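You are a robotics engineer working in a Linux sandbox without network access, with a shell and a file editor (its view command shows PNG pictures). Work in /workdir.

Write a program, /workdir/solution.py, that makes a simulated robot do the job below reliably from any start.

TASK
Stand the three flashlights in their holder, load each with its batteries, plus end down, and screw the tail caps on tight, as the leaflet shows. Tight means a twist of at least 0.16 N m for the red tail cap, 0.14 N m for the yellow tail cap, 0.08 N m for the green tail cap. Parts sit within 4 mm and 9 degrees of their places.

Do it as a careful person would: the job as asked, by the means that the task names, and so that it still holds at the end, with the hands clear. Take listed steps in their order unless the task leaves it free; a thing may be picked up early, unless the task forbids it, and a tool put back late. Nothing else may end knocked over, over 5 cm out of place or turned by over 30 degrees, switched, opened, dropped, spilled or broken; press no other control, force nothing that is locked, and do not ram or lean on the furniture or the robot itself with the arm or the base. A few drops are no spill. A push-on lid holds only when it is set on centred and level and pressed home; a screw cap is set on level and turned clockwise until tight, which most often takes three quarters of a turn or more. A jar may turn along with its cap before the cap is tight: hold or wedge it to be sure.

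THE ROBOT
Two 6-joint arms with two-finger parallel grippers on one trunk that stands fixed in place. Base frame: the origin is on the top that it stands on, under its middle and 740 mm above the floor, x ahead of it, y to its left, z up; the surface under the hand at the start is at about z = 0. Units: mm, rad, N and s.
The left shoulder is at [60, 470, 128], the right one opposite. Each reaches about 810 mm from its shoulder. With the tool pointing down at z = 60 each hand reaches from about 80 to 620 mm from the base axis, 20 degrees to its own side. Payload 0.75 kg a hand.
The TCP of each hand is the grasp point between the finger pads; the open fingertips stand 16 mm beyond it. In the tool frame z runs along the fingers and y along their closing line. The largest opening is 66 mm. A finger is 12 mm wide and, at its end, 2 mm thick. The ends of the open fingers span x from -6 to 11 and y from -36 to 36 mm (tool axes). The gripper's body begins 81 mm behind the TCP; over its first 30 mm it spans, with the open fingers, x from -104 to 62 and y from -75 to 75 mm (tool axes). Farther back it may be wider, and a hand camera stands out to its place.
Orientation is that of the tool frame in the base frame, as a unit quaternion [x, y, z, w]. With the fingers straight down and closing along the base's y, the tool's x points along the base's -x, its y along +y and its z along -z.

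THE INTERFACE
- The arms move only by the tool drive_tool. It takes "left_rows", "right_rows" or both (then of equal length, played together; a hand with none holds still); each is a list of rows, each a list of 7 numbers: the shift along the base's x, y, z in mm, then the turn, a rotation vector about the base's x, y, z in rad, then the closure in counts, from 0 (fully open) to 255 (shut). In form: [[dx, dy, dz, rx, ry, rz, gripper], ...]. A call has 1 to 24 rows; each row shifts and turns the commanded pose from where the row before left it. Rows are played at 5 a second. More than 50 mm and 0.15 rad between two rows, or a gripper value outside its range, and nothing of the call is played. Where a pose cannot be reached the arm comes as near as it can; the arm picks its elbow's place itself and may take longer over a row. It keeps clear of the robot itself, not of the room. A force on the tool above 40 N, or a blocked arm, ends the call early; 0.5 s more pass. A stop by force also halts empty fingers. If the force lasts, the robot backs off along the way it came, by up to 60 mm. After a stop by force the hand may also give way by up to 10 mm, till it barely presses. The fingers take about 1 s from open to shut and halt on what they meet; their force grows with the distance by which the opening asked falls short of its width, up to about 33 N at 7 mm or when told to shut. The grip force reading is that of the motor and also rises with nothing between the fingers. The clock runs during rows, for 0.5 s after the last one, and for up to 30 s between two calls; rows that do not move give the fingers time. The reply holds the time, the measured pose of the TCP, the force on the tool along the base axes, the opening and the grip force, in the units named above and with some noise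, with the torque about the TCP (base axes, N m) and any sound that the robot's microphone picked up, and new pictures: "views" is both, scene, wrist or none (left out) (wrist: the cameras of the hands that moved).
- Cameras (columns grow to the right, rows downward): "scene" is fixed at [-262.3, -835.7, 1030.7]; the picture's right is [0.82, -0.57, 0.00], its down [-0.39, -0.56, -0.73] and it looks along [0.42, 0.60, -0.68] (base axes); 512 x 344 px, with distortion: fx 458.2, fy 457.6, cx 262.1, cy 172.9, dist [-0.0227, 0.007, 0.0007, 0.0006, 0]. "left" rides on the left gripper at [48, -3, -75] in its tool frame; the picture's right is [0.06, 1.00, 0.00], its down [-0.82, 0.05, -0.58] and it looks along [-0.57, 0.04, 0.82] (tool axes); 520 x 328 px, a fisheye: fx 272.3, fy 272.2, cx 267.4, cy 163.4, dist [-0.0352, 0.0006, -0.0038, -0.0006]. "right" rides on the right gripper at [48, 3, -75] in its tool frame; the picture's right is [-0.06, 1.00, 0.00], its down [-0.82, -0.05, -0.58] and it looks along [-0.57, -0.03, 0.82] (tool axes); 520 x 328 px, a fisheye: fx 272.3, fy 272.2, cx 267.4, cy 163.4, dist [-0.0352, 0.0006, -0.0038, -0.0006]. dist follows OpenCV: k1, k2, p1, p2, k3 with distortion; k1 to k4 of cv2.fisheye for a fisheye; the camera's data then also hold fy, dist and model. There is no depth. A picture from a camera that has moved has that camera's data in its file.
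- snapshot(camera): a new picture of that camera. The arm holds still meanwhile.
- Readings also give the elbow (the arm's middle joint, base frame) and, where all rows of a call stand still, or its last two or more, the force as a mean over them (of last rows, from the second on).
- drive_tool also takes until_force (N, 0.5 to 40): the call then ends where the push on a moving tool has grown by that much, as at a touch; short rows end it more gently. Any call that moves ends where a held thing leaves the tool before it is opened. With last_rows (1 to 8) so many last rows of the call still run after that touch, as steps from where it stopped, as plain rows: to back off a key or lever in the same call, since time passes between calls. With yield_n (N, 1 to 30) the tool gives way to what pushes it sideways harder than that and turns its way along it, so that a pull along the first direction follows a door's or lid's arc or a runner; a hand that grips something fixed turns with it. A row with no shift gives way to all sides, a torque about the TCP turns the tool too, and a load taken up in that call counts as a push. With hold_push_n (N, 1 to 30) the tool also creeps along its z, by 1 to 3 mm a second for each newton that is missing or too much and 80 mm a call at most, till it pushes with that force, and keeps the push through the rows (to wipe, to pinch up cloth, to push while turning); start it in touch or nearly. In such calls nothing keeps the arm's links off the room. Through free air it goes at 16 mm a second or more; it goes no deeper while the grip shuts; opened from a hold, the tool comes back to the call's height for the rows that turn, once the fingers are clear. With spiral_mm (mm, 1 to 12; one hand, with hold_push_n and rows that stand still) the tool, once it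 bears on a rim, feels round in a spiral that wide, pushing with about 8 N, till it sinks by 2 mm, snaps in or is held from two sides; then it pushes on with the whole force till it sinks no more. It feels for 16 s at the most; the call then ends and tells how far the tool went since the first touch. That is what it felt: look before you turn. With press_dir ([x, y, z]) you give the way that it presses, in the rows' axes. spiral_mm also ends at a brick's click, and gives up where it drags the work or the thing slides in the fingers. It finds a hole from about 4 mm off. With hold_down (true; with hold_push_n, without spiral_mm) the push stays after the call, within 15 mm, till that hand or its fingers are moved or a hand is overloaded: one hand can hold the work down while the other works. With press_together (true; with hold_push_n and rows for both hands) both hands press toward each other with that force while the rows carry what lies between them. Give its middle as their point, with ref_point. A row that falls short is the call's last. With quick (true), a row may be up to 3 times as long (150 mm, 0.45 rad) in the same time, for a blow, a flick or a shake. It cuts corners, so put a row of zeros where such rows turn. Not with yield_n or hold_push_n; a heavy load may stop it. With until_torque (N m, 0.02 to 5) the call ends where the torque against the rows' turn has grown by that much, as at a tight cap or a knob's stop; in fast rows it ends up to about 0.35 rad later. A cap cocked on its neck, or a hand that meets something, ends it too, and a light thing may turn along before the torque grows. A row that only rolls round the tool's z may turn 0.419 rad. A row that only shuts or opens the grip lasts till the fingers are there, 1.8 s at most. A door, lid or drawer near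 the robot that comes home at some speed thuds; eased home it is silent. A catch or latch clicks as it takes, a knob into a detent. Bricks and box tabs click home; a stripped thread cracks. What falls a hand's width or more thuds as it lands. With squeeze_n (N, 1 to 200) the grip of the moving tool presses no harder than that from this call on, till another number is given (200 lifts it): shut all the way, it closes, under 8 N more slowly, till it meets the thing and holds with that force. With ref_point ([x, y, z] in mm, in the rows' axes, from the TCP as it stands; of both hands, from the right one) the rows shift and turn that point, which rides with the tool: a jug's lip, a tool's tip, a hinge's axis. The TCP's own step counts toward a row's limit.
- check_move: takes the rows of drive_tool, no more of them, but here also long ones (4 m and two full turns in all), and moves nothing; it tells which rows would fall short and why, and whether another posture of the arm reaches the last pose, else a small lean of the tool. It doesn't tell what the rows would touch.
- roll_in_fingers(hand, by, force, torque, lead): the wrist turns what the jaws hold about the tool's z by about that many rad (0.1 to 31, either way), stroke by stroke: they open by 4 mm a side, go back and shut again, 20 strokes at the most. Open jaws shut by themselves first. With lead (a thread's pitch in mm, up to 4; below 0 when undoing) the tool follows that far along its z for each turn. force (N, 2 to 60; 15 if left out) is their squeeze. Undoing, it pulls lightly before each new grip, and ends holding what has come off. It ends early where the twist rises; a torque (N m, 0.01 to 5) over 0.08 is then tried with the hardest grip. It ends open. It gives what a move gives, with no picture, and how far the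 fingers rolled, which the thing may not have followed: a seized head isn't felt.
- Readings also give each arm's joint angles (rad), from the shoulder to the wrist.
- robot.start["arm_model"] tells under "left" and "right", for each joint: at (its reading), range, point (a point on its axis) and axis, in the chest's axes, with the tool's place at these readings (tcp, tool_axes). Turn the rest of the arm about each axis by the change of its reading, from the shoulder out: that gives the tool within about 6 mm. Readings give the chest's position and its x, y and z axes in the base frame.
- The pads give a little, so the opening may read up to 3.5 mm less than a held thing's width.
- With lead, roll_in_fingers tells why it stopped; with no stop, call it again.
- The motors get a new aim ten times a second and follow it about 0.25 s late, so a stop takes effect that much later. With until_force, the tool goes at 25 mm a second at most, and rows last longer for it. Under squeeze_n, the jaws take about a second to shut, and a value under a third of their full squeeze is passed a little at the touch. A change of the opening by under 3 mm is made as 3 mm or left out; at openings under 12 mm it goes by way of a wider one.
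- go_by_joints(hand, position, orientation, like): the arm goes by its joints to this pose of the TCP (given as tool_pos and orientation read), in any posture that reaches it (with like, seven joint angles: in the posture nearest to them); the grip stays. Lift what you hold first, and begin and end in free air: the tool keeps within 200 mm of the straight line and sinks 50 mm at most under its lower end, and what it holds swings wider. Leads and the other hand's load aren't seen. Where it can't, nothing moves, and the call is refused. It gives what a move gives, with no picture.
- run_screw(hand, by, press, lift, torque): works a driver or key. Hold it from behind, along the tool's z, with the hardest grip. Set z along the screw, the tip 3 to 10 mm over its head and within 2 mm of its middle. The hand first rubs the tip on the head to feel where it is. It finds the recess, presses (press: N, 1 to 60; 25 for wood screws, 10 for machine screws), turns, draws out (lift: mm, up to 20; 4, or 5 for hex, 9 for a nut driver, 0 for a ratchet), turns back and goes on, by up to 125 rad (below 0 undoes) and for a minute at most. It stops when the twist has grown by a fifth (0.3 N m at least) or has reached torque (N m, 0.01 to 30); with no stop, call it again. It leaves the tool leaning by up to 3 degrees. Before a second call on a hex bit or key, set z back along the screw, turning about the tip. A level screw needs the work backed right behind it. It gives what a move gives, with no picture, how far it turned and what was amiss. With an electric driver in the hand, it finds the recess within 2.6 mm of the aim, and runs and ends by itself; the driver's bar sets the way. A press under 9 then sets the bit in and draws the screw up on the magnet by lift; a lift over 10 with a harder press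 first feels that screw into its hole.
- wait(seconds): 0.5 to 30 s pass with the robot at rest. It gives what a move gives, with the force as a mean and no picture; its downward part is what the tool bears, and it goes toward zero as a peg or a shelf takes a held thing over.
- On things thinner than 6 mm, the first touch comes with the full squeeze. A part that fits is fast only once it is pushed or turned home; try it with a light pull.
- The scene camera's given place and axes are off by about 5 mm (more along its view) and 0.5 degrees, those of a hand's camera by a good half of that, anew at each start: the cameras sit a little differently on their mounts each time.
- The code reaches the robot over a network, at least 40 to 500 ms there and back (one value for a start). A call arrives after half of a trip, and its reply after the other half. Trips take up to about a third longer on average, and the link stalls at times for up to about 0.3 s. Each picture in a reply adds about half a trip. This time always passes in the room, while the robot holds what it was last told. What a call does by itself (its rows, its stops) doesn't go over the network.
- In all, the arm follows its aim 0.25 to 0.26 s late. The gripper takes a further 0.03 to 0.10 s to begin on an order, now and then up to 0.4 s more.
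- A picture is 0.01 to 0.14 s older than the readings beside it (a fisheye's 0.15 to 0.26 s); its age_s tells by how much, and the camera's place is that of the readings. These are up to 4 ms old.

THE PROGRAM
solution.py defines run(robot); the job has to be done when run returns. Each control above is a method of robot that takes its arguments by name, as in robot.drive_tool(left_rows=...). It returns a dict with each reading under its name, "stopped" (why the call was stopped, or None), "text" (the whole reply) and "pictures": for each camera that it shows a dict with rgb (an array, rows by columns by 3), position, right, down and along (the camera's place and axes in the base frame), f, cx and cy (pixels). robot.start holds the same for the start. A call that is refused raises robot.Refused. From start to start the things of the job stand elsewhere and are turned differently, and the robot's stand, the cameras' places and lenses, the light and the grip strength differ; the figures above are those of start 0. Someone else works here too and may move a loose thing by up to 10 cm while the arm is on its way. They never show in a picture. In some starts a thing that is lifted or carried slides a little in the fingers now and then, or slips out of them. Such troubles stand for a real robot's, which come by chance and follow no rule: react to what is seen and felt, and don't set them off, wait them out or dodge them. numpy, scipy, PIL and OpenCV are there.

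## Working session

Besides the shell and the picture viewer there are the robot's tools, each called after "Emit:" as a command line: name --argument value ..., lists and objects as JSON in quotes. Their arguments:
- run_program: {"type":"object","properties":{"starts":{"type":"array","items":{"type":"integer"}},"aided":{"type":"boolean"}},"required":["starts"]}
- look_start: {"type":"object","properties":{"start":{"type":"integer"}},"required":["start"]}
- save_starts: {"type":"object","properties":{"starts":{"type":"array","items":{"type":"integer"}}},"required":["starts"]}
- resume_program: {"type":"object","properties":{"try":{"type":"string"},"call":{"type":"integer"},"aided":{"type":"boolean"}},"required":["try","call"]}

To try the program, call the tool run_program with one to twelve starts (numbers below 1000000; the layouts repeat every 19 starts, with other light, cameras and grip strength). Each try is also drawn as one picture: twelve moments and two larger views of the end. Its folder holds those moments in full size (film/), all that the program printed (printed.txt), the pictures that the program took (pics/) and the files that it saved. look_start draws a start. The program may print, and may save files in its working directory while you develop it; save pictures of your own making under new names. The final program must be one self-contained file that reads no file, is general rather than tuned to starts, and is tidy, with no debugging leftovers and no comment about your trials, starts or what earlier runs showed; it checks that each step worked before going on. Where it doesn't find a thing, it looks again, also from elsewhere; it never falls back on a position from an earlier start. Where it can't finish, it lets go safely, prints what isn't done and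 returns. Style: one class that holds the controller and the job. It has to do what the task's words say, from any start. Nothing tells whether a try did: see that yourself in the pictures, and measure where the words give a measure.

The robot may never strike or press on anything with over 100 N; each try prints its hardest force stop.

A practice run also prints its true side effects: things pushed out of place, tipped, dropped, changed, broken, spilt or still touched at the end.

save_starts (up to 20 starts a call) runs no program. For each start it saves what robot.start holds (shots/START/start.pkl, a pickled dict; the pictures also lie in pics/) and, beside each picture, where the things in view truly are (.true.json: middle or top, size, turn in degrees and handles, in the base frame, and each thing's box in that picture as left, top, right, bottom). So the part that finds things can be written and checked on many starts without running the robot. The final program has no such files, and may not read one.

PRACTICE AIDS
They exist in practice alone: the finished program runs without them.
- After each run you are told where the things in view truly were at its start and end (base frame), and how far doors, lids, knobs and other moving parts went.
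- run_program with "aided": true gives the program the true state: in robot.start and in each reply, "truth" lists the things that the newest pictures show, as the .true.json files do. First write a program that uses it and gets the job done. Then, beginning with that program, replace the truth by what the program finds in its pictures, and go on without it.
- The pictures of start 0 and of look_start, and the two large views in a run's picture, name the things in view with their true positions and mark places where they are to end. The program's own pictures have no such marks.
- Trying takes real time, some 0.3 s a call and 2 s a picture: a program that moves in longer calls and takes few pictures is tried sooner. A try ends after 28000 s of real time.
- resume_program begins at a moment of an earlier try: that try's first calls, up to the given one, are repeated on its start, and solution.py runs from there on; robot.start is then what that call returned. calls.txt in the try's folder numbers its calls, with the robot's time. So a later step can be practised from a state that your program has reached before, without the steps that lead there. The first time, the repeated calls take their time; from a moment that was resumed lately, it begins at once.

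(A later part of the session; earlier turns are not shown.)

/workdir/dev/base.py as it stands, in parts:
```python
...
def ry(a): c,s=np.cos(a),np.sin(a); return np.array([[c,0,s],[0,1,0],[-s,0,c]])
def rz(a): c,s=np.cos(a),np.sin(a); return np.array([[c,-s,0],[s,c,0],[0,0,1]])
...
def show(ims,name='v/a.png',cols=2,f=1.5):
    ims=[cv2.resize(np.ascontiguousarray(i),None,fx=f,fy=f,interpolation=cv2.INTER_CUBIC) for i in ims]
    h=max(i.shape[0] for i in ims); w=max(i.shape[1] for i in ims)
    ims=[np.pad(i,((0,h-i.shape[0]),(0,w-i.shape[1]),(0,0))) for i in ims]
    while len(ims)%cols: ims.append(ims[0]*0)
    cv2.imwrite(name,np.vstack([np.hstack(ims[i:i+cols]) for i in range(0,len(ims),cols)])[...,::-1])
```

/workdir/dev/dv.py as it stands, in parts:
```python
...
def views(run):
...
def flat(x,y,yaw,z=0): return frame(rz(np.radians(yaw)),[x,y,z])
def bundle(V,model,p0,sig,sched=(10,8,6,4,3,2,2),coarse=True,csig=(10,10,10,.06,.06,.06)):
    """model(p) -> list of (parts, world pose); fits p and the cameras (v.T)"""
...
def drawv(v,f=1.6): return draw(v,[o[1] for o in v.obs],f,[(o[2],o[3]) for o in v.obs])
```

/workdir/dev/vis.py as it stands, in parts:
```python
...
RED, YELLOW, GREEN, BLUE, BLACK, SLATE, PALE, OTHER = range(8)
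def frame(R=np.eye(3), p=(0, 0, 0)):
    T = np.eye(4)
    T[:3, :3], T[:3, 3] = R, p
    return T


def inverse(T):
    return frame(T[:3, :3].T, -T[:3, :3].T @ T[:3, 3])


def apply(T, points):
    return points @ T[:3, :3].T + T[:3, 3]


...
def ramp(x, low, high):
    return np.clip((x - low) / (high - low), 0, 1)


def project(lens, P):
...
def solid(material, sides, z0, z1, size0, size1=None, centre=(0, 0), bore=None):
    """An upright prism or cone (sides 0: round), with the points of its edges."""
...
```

View /workdir/v/a.png

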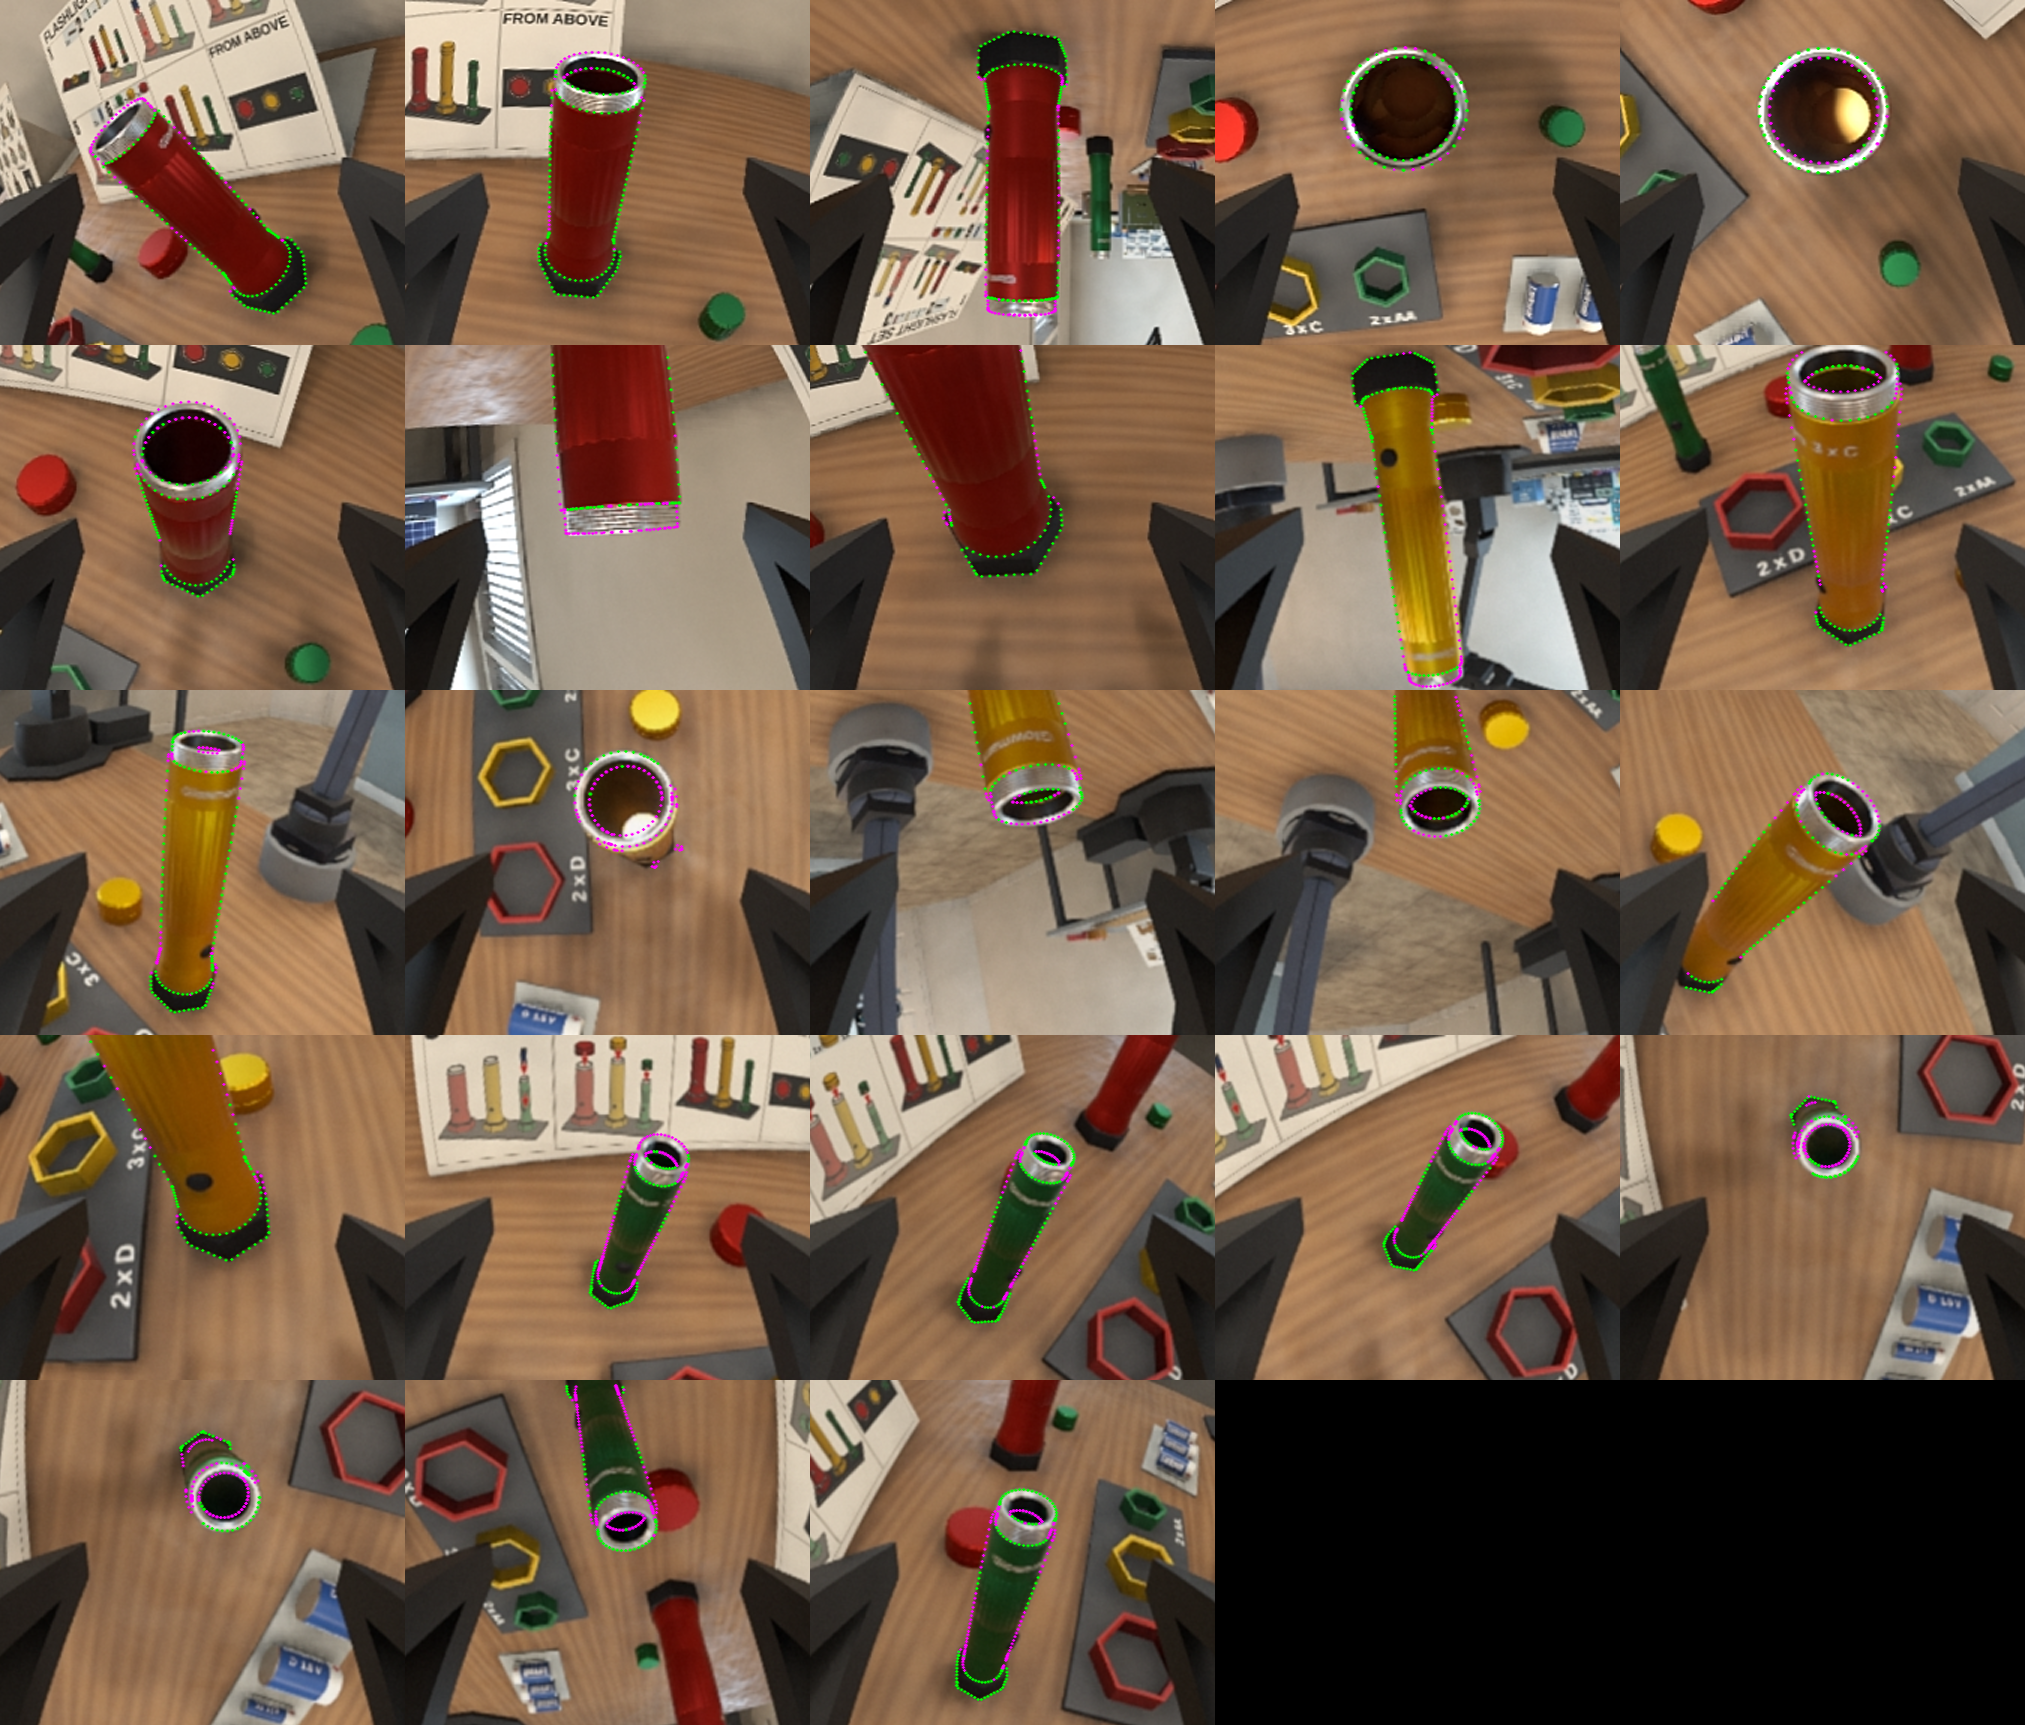

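```bash
cd /workdir && cat > dev/f1.py <<'E'
import sys; sys.path.insert(0,'/workdir/dev')
from dv import *
V=views('008_start5')
for v in V:
    val=v.rgb.max(2); v.like[BLACK]=np.maximum(v.like[BLACK],ramp(val,70,40))
    v.like[GREEN]=np.maximum(v.like[GREEN],ramp((v.rgb[...,1]-v.rgb[...,0])/(v.rgb.sum(2)+15),-0.02,0.04)*ramp((v.rgb[...,1]-v.rgb[...,2])/(v.rgb.sum(2)+15),0.04,0.09))
SP={'red':(RED,26,168,(440,-157,61),[22,25.3,42,22,159.5,20.7,17.5,19.5,2]),'yellow':(YELLOW,22,196,(204,29,180),[22,21.3,42,18,187.5,16.7,13.8,15.5,2]),'green':(GREEN,15,147,(407,96,-103),[22,14.3,42,11.8,138.5,10.7,8,9.6,2])}
def fmodel(m,f,H,p):
    h1,rc,h2,rt,z3,rth,rb,rm,cd=p
    return [solid(BLACK,6,0,h1,f),solid(m,0,h1,h2,rc,rt),solid(m,0,h2,z3,rt),solid(PALE,0,z3,H-cd,rth,bore=(rb,rb)),solid(PALE,0,H-cd,H,rth,bore=(rb,rm)),solid(BLACK,0,H-cd-1,H-cd,rb)]
ims=[]
for c,(m,f,H,pos,p) in SP.items():
    W=[v for v in V if v.tag==c+' flashlight']
    bundle(W,lambda _:[(fmodel(m,f,H,p),flat(*pos))],[],[],csig=(6,6,6,.06,.06,.06),sched=(10,8,6,4,3))
    pp,sg=bundle(W,lambda p:[(fmodel(m,f,H,p),flat(*pos))],p,[1,.5,3,1,2,1,1,.5,1],csig=(6,6,6,.06,.06,.06),sched=(3,3,2,2,2),coarse=False)
    print(c,pp,sg)
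    for v in W:
        u=project(v.lens,apply(inverse(v.T),np.array([*pos[:2],H-3.]))).astype(int)
        im=drawv(v,4); im=np.pad(im,((400,400),(400,400),(0,0)))
        ims.append(im[400+u[1]*4-200:400+u[1]*4+200,400+u[0]*4-200:400+u[0]*4+200])
show([ims[i] for i in (1,3,4,5,9,10,11,12,13,14,16,18,19,21,22)],cols=5,f=1)
E
python dev/f1.py
```

```text
n 1757 good 1504 mad 0.196
n 1732 good 1476 mad 0.179
red [ 21.37  25.23  40.72  22.11 158.56  20.35  17.67  19.03   1.27] [0.2  0.09 0.68 0.07 0.12 0.1  0.08 0.22 0.13]
n 1722 good 1413 mad 0.257
n 1815 good 1413 mad 0.142
yellow [ 21.6   21.72  41.36  18.53 186.86  16.62  13.66  14.66   1.23] [0.21 0.1  0.57 0.07 0.15 0.1  0.07 0.14 0.09]
n 1976 good 1750 mad 0.252
n 2104 good 1722 mad 0.192
green [ 21.53  14.18  38.33  12.67 136.49  10.52   7.9    9.29   1.74] [0.6  0.23 1.92 0.08 0.16 0.08 0.06 0.14 0.09]
```

View /workdir/v/a.png

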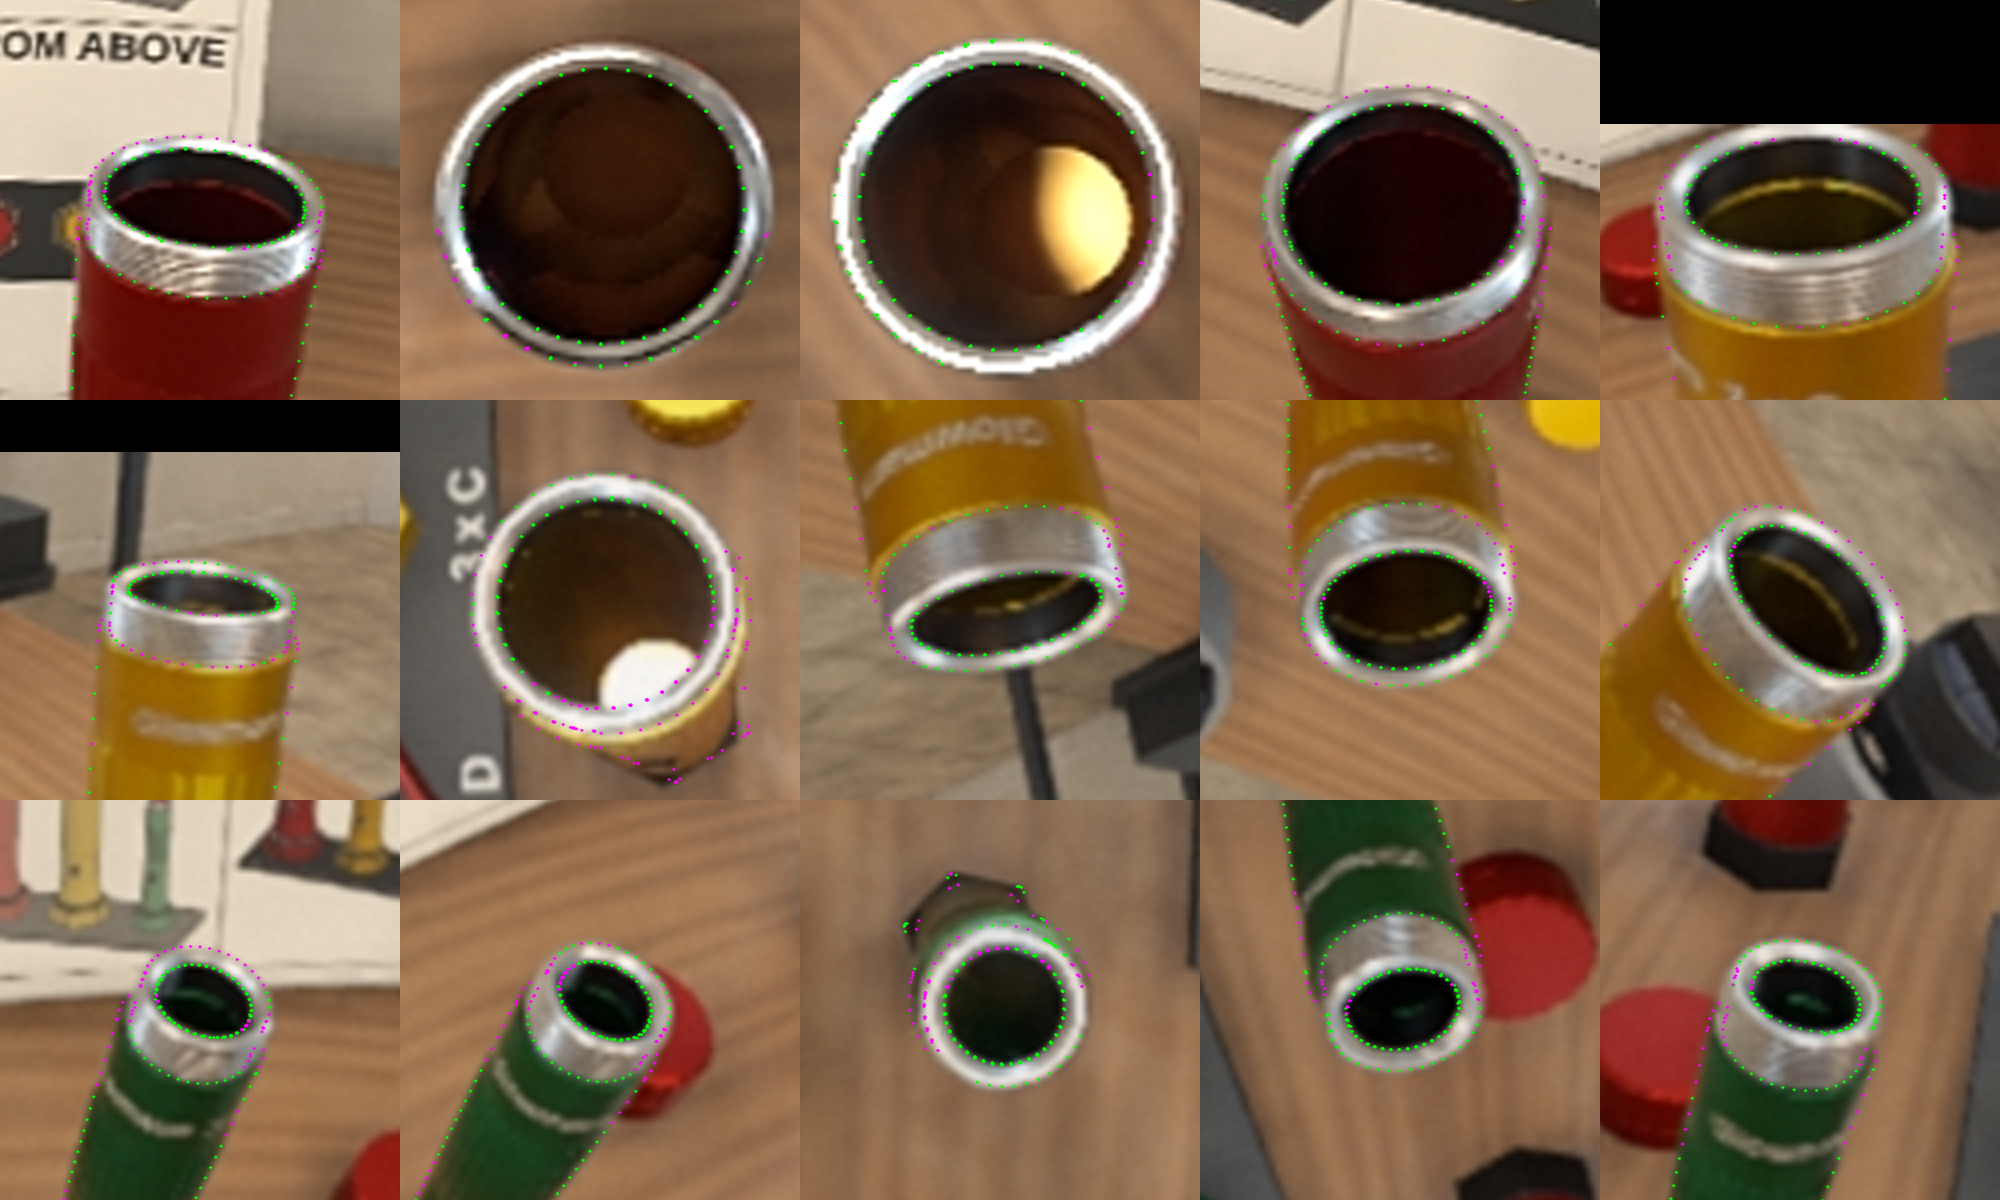

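```bash
cd /workdir && cat > dev/f2.py <<'E'
import sys; sys.path.insert(0,'/workdir/dev')
from dv import *
V=views('008_start5')
ims=[]
for c,m,r,pos in (('red',RED,24.5,(443,-13,0)),('yellow',YELLOW,20.5,(190,-73,0)),('green',GREEN,15,(402,-264,0))):
    W=[v for v in V if v.tag==c+' tail cap']
    mod=lambda p:[([solid(m,0,0,p[2],p[0]),solid(m,0,p[2],p[3],p[0],p[1])],flat(*pos))]
    pp,sg=bundle(W,mod,[r,r-1,23,24],[.05,1,1,.2],csig=(6,6,6,.06,.06,.06))
    print(c,pp,sg)
    for v in W[:2]:
        u=project(v.lens,apply(inverse(v.T),np.array([*pos[:2],12.]))).astype(int)
        im=drawv(v,4); im=np.pad(im,((400,400),(400,400),(0,0)))
        ims.append(im[400+u[1]*4-200:400+u[1]*4+200,400+u[0]*4-300:400+u[0]*4+300])
def cell(r,L,band,nr,nh):
    return [solid(PALE,0,-L/2,-L/2+nh,nr),solid(PALE,0,-L/2+nh,-L/2+band,r),solid(BLUE,0,-L/2+band,L/2-0.1,r),solid(PALE,0,L/2-0.1,L/2,r-0.8)]
def lie(x,y,z,yaw): return frame(rz(np.radians(yaw+90))@ry(np.pi/2),[x,y,z])
def mod(p):
    H=flat(308,250,-103)
    return [([solid(PALE,4,0.5,p[0],(p[1],p[2]))],H)]+[(cell(p[3],61,p[4],p[5],p[6]),H@lie(p[7+i],p[9],p[10],0)) for i in (0,1)]+[(cell(p[11],50,p[12],p[13],p[14]),H@lie(p[15+i],p[17],p[18],0)) for i in (0,1)]
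W=[v for v in V if v.tag in('d cell','penlight cell')]
pp,sg=bundle(W,mod,[4,99,38,16.5,13,4,1.5,9.4,68,0,21.5,7.1,10,2.5,1.3,-40,-80,0,12],[1,.1,.1,1,2,1,1,2,2,1,1,1,2,1,1,2,2,1,1],csig=(6,6,6,.06,.06,.06)); print(pp,'\n',sg)
ims+=[drawv(v,2.3)[:400,300:900] for v in W[::2]]
def mod(p):
    H=flat(247,-290,-100)
    return [([solid(PALE,4,0.5,p[0],(p[1],p[2]))],H)]+[(cell(p[3],50,p[4],p[5],p[6]),H@lie(p[7]*i,p[8],p[9],0)) for i in (-1,0,1)]
W=[v for v in V if v.tag in('c cell',)]
pp,sg=bundle(W,mod,[4,77.5,38,13,11,3,1.5,51.5,0,18],[1,.1,.1,1,2,1,1,2,1,1],csig=(6,6,6,.06,.06,.06)); print(pp,'\n',sg)
ims+=[drawv(v,2.3)[:400,300:900] for v in W[:4]]
show(ims,cols=3,f=1)
E
python dev/f2.py
```

```text
n 334 good 332 mad 0.164
red [24.5  22.81 21.79 24.  ] [0.05 0.22 0.19 0.18]
n 345 good 331 mad 0.205
yellow [20.5  18.89 22.08 23.98] [0.05 0.29 0.27 0.19]
n 452 good 417 mad 0.164
green [15.   14.85 23.31 23.72] [0.05 0.09 0.22 0.17]
n 5019 good 4515 mad 0.185
[  0.55  99.07  37.92  15.83  15.61   4.38   2.48   9.98  68.82  -0.74  19.08   6.47  12.55   2.5    1.3  -39.39 -79.53  -0.34   9.26] 
 [0.08 0.09 0.05 0.04 0.08 0.56 0.12 0.12 0.14 0.08 0.2  0.03 0.06 1.   1.   0.11 0.12 0.05 0.15]
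n 2198 good 1942 mad 0.207
[ 0.71 77.52 38.01 11.9  12.94  3.    1.5  51.43 -0.7  16.09] 
 [0.17 0.09 0.06 0.04 0.06 1.   1.   0.09 0.08 0.3 ]
```

View /workdir/v/a.png

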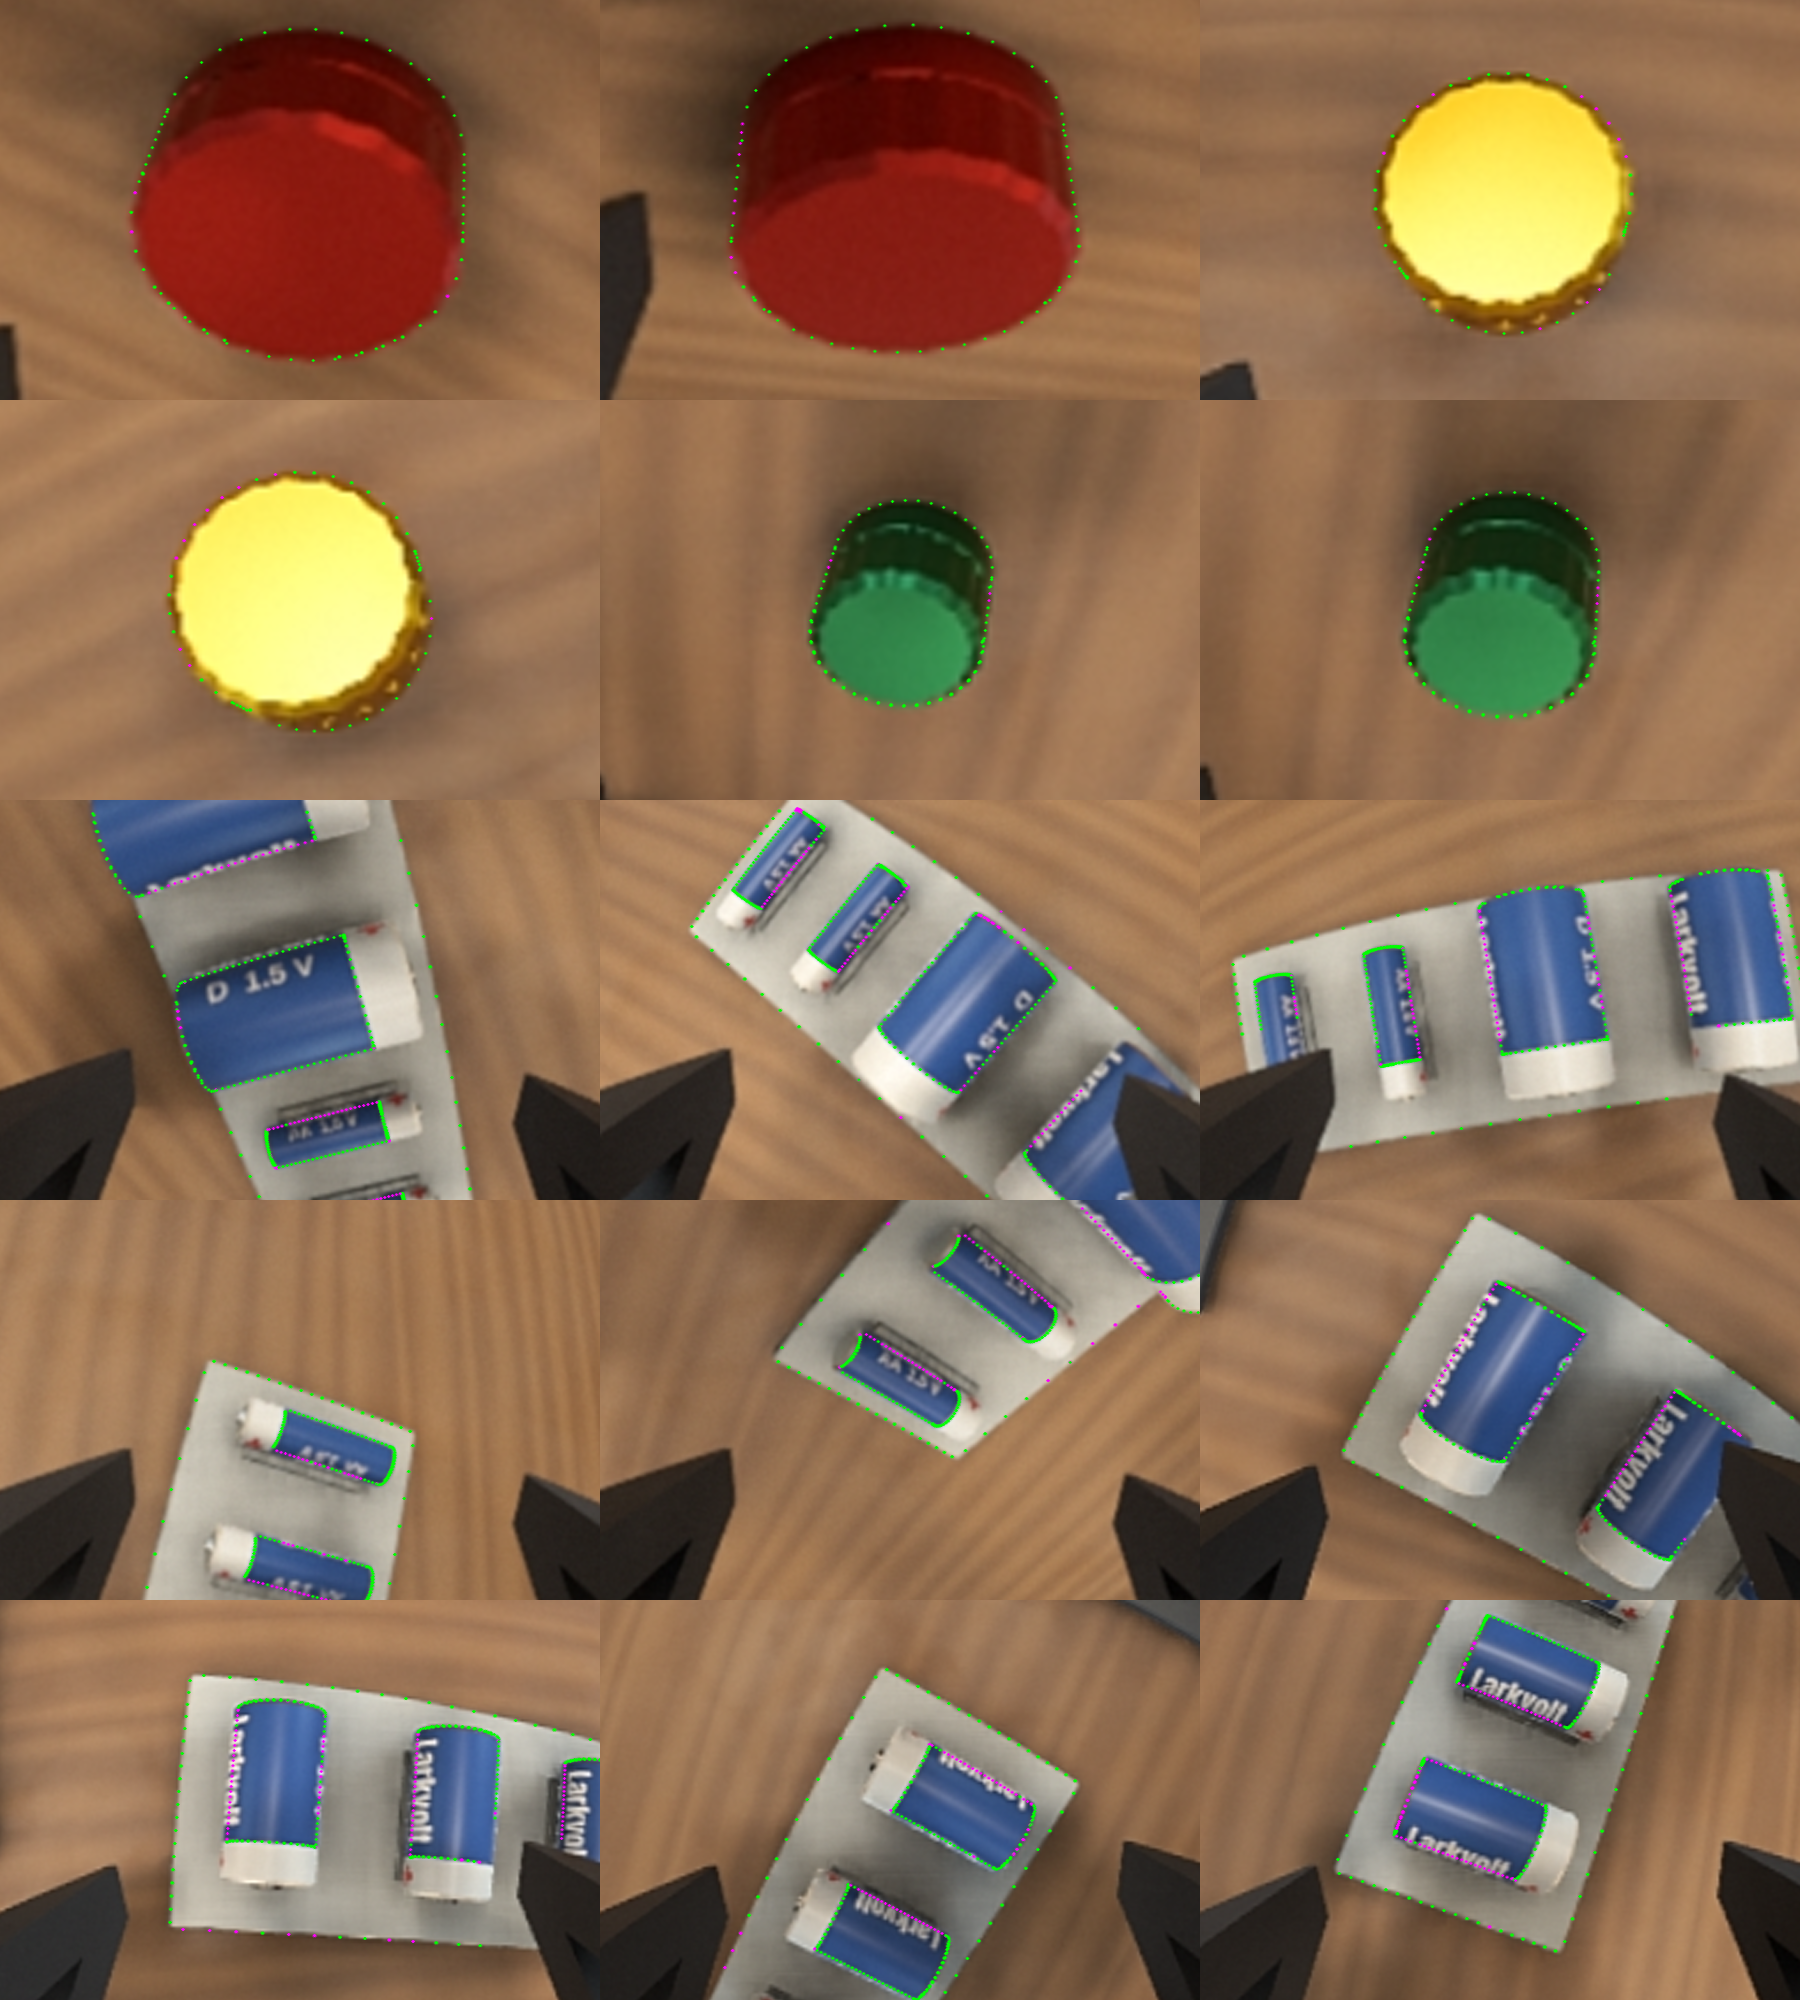

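```bash
cd /workdir && cat > dev/f3.py <<'E'
import sys; sys.path.insert(0,'/workdir/dev')
from dv import *
from c1 import hmodel,p0 as hp0
def cell(r,L,band,nr,nh):
    return [solid(PALE,0,-L/2,-L/2+nh,nr),solid(PALE,0,-L/2+nh,-L/2+band,r),solid(BLUE,0,-L/2+band,L/2-0.1,r),solid(PALE,0,L/2-0.1,L/2,r-0.8)]
def lie(x,y,z,yaw): return frame(rz(np.radians(yaw+90))@ry(np.pi/2),[x,y,z])
for gam in (1,1.6,2.2):
    V=views('008_start5')
    for v in V:
        v.rgb=cv2.GaussianBlur(((v.raw/255.)**gam*255).astype(np.float32),(0,0),0.6)*gam**1.3
    def mod(p):
        H=flat(308,250,-103)
        return [([solid(PALE,4,p[0],4,(p[1],p[2]))],H)]+[(cell(p[3],61,p[4],p[5],p[6]),H@lie(p[7+i],p[9],p[10],0)) for i in (0,1)]+[(cell(p[11],50,p[12],p[13],p[14]),H@lie(p[15+i],p[17],p[18],0)) for i in (0,1)]
    W=[v for v in V if v.tag in('d cell','penlight cell')]
    pp,sg=bundle(W,mod,[3,99,38,16.5,15,4,1.5,9.4,68,0,21.5,7.1,12,2.5,1.3,-40,-80,0,12],[.3,.1,.1,1,2,1,1,2,2,1,1,1,2,1,1,2,2,1,1],csig=(6,6,6,.06,.06,.06)); print(gam,pp)
    def mod(p):
        H=flat(247,-290,-100)
        return [([solid(PALE,4,p[0],4,(p[1],p[2]))],H)]+[(cell(p[3],50,p[4],p[5],p[6]),H@lie(p[7]*i,p[8],p[9],0)) for i in (-1,0,1)]
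    W=[v for v in V if v.tag in('c cell',)]
    pp,sg=bundle(W,mod,[3,77.5,38,13,12,3,1.5,51.5,0,18],[.3,.1,.1,1,2,1,1,2,1,1],csig=(6,6,6,.06,.06,.06)); print(pp)
E
python dev/f3.py; cat > /tmp/a.py <<'E'
import sys; sys.path.insert(0,'/workdir/dev')
from dv import *
V=views('008_start5')
show([V[i].raw[20:170,150:380] for i in (45,46,47,48,49,40)],cols=2,f=4)
E
python /tmp/a.py
```

```text
n 5022 good 4521 mad 0.188
1 [  3.92  99.04  37.89  15.89  15.43   4.99   2.24  10.01  69.04  -0.5   21.65   6.48  12.43   2.5    1.3  -39.57 -79.86  -0.17  11.97]
n 2193 good 1942 mad 0.204
[ 3.68 77.55 37.93 11.93 12.87  3.    1.5  51.49 -0.74 18.52]
n 5023 good 4471 mad 0.19
1.6 [  3.91  99.06  37.85  15.98  15.3    4.08   2.32  10.    69.06  -0.47  21.71   6.55  12.21   2.5    1.3  -39.64 -79.95  -0.06  12.01]
n 2195 good 1945 mad 0.221
[ 3.66 77.55 37.93 12.   12.77  3.    1.5  51.52 -0.65 18.58]
n 5008 good 4395 mad 0.189
2.2 [  3.9   99.08  37.81  16.03  15.24   4.06   2.45   9.93  68.96  -0.49  21.94   6.59  12.01   2.5    1.3  -39.74 -80.02   0.03  12.18]
n 2195 good 1952 mad 0.237
[ 3.64 77.55 37.91 11.89 12.53  3.    1.5  51.54 -0.62 18.94]
```

View /workdir/v/a.png

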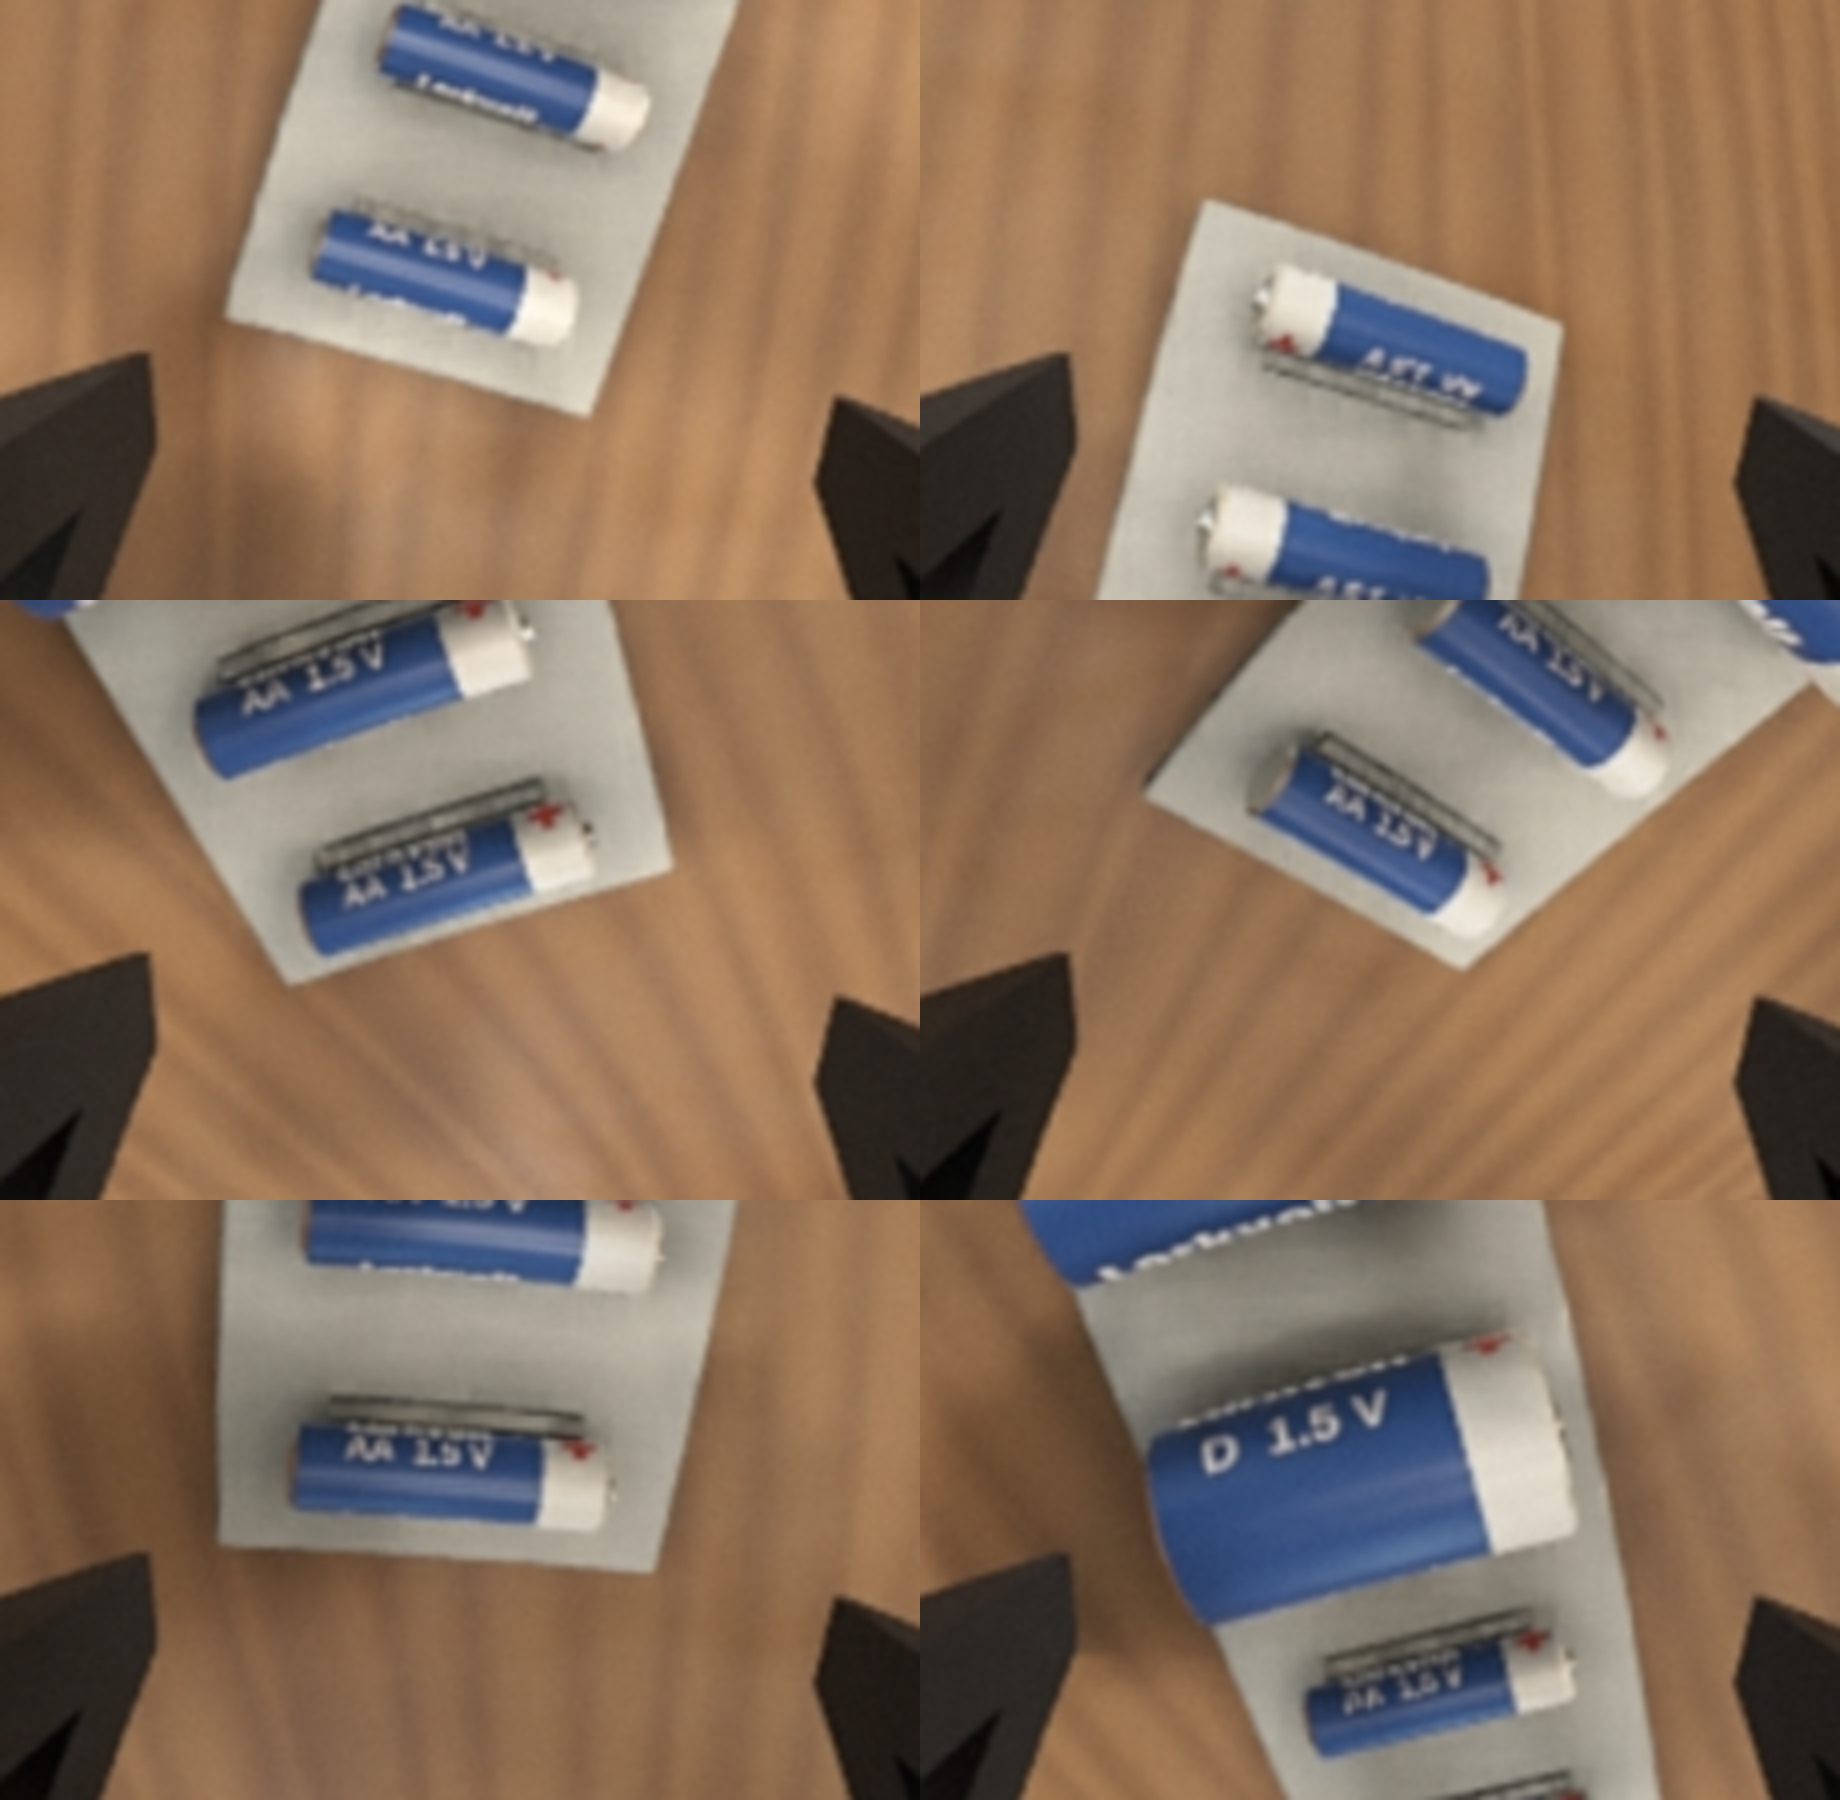

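```bash
cd /workdir && cat > /tmp/a.py <<'E'
import sys; sys.path.insert(0,'/workdir/dev')
from dv import *
V=[v for v in views('007_start8') if v.tag=='finger']
print([(v.hand,v.last[v.hand+'_opening']) for v in V])
g=lambda v:(255*(v.raw/255.)**0.55).astype(np.uint8)
W=views('006_start0')
show([g(V[i]) for i in (0,2,4,6)]+[g(W[i]) for i in (16,17)],cols=2,f=1.9)
E
python /tmp/a.py
```

```text
[('left', 66.1), ('left', 56.0), ('left', 44.9), ('left', 35.1), ('left', 24.9), ('left', 13.9), ('left', 0.0), ('left', 65.5), ('right', 66.1), ('right', 56.0), ('right', 44.9), ('right', 35.1), ('right', 24.9), ('right', 13.9), ('right', 0.0), ('right', 66.1)]
```

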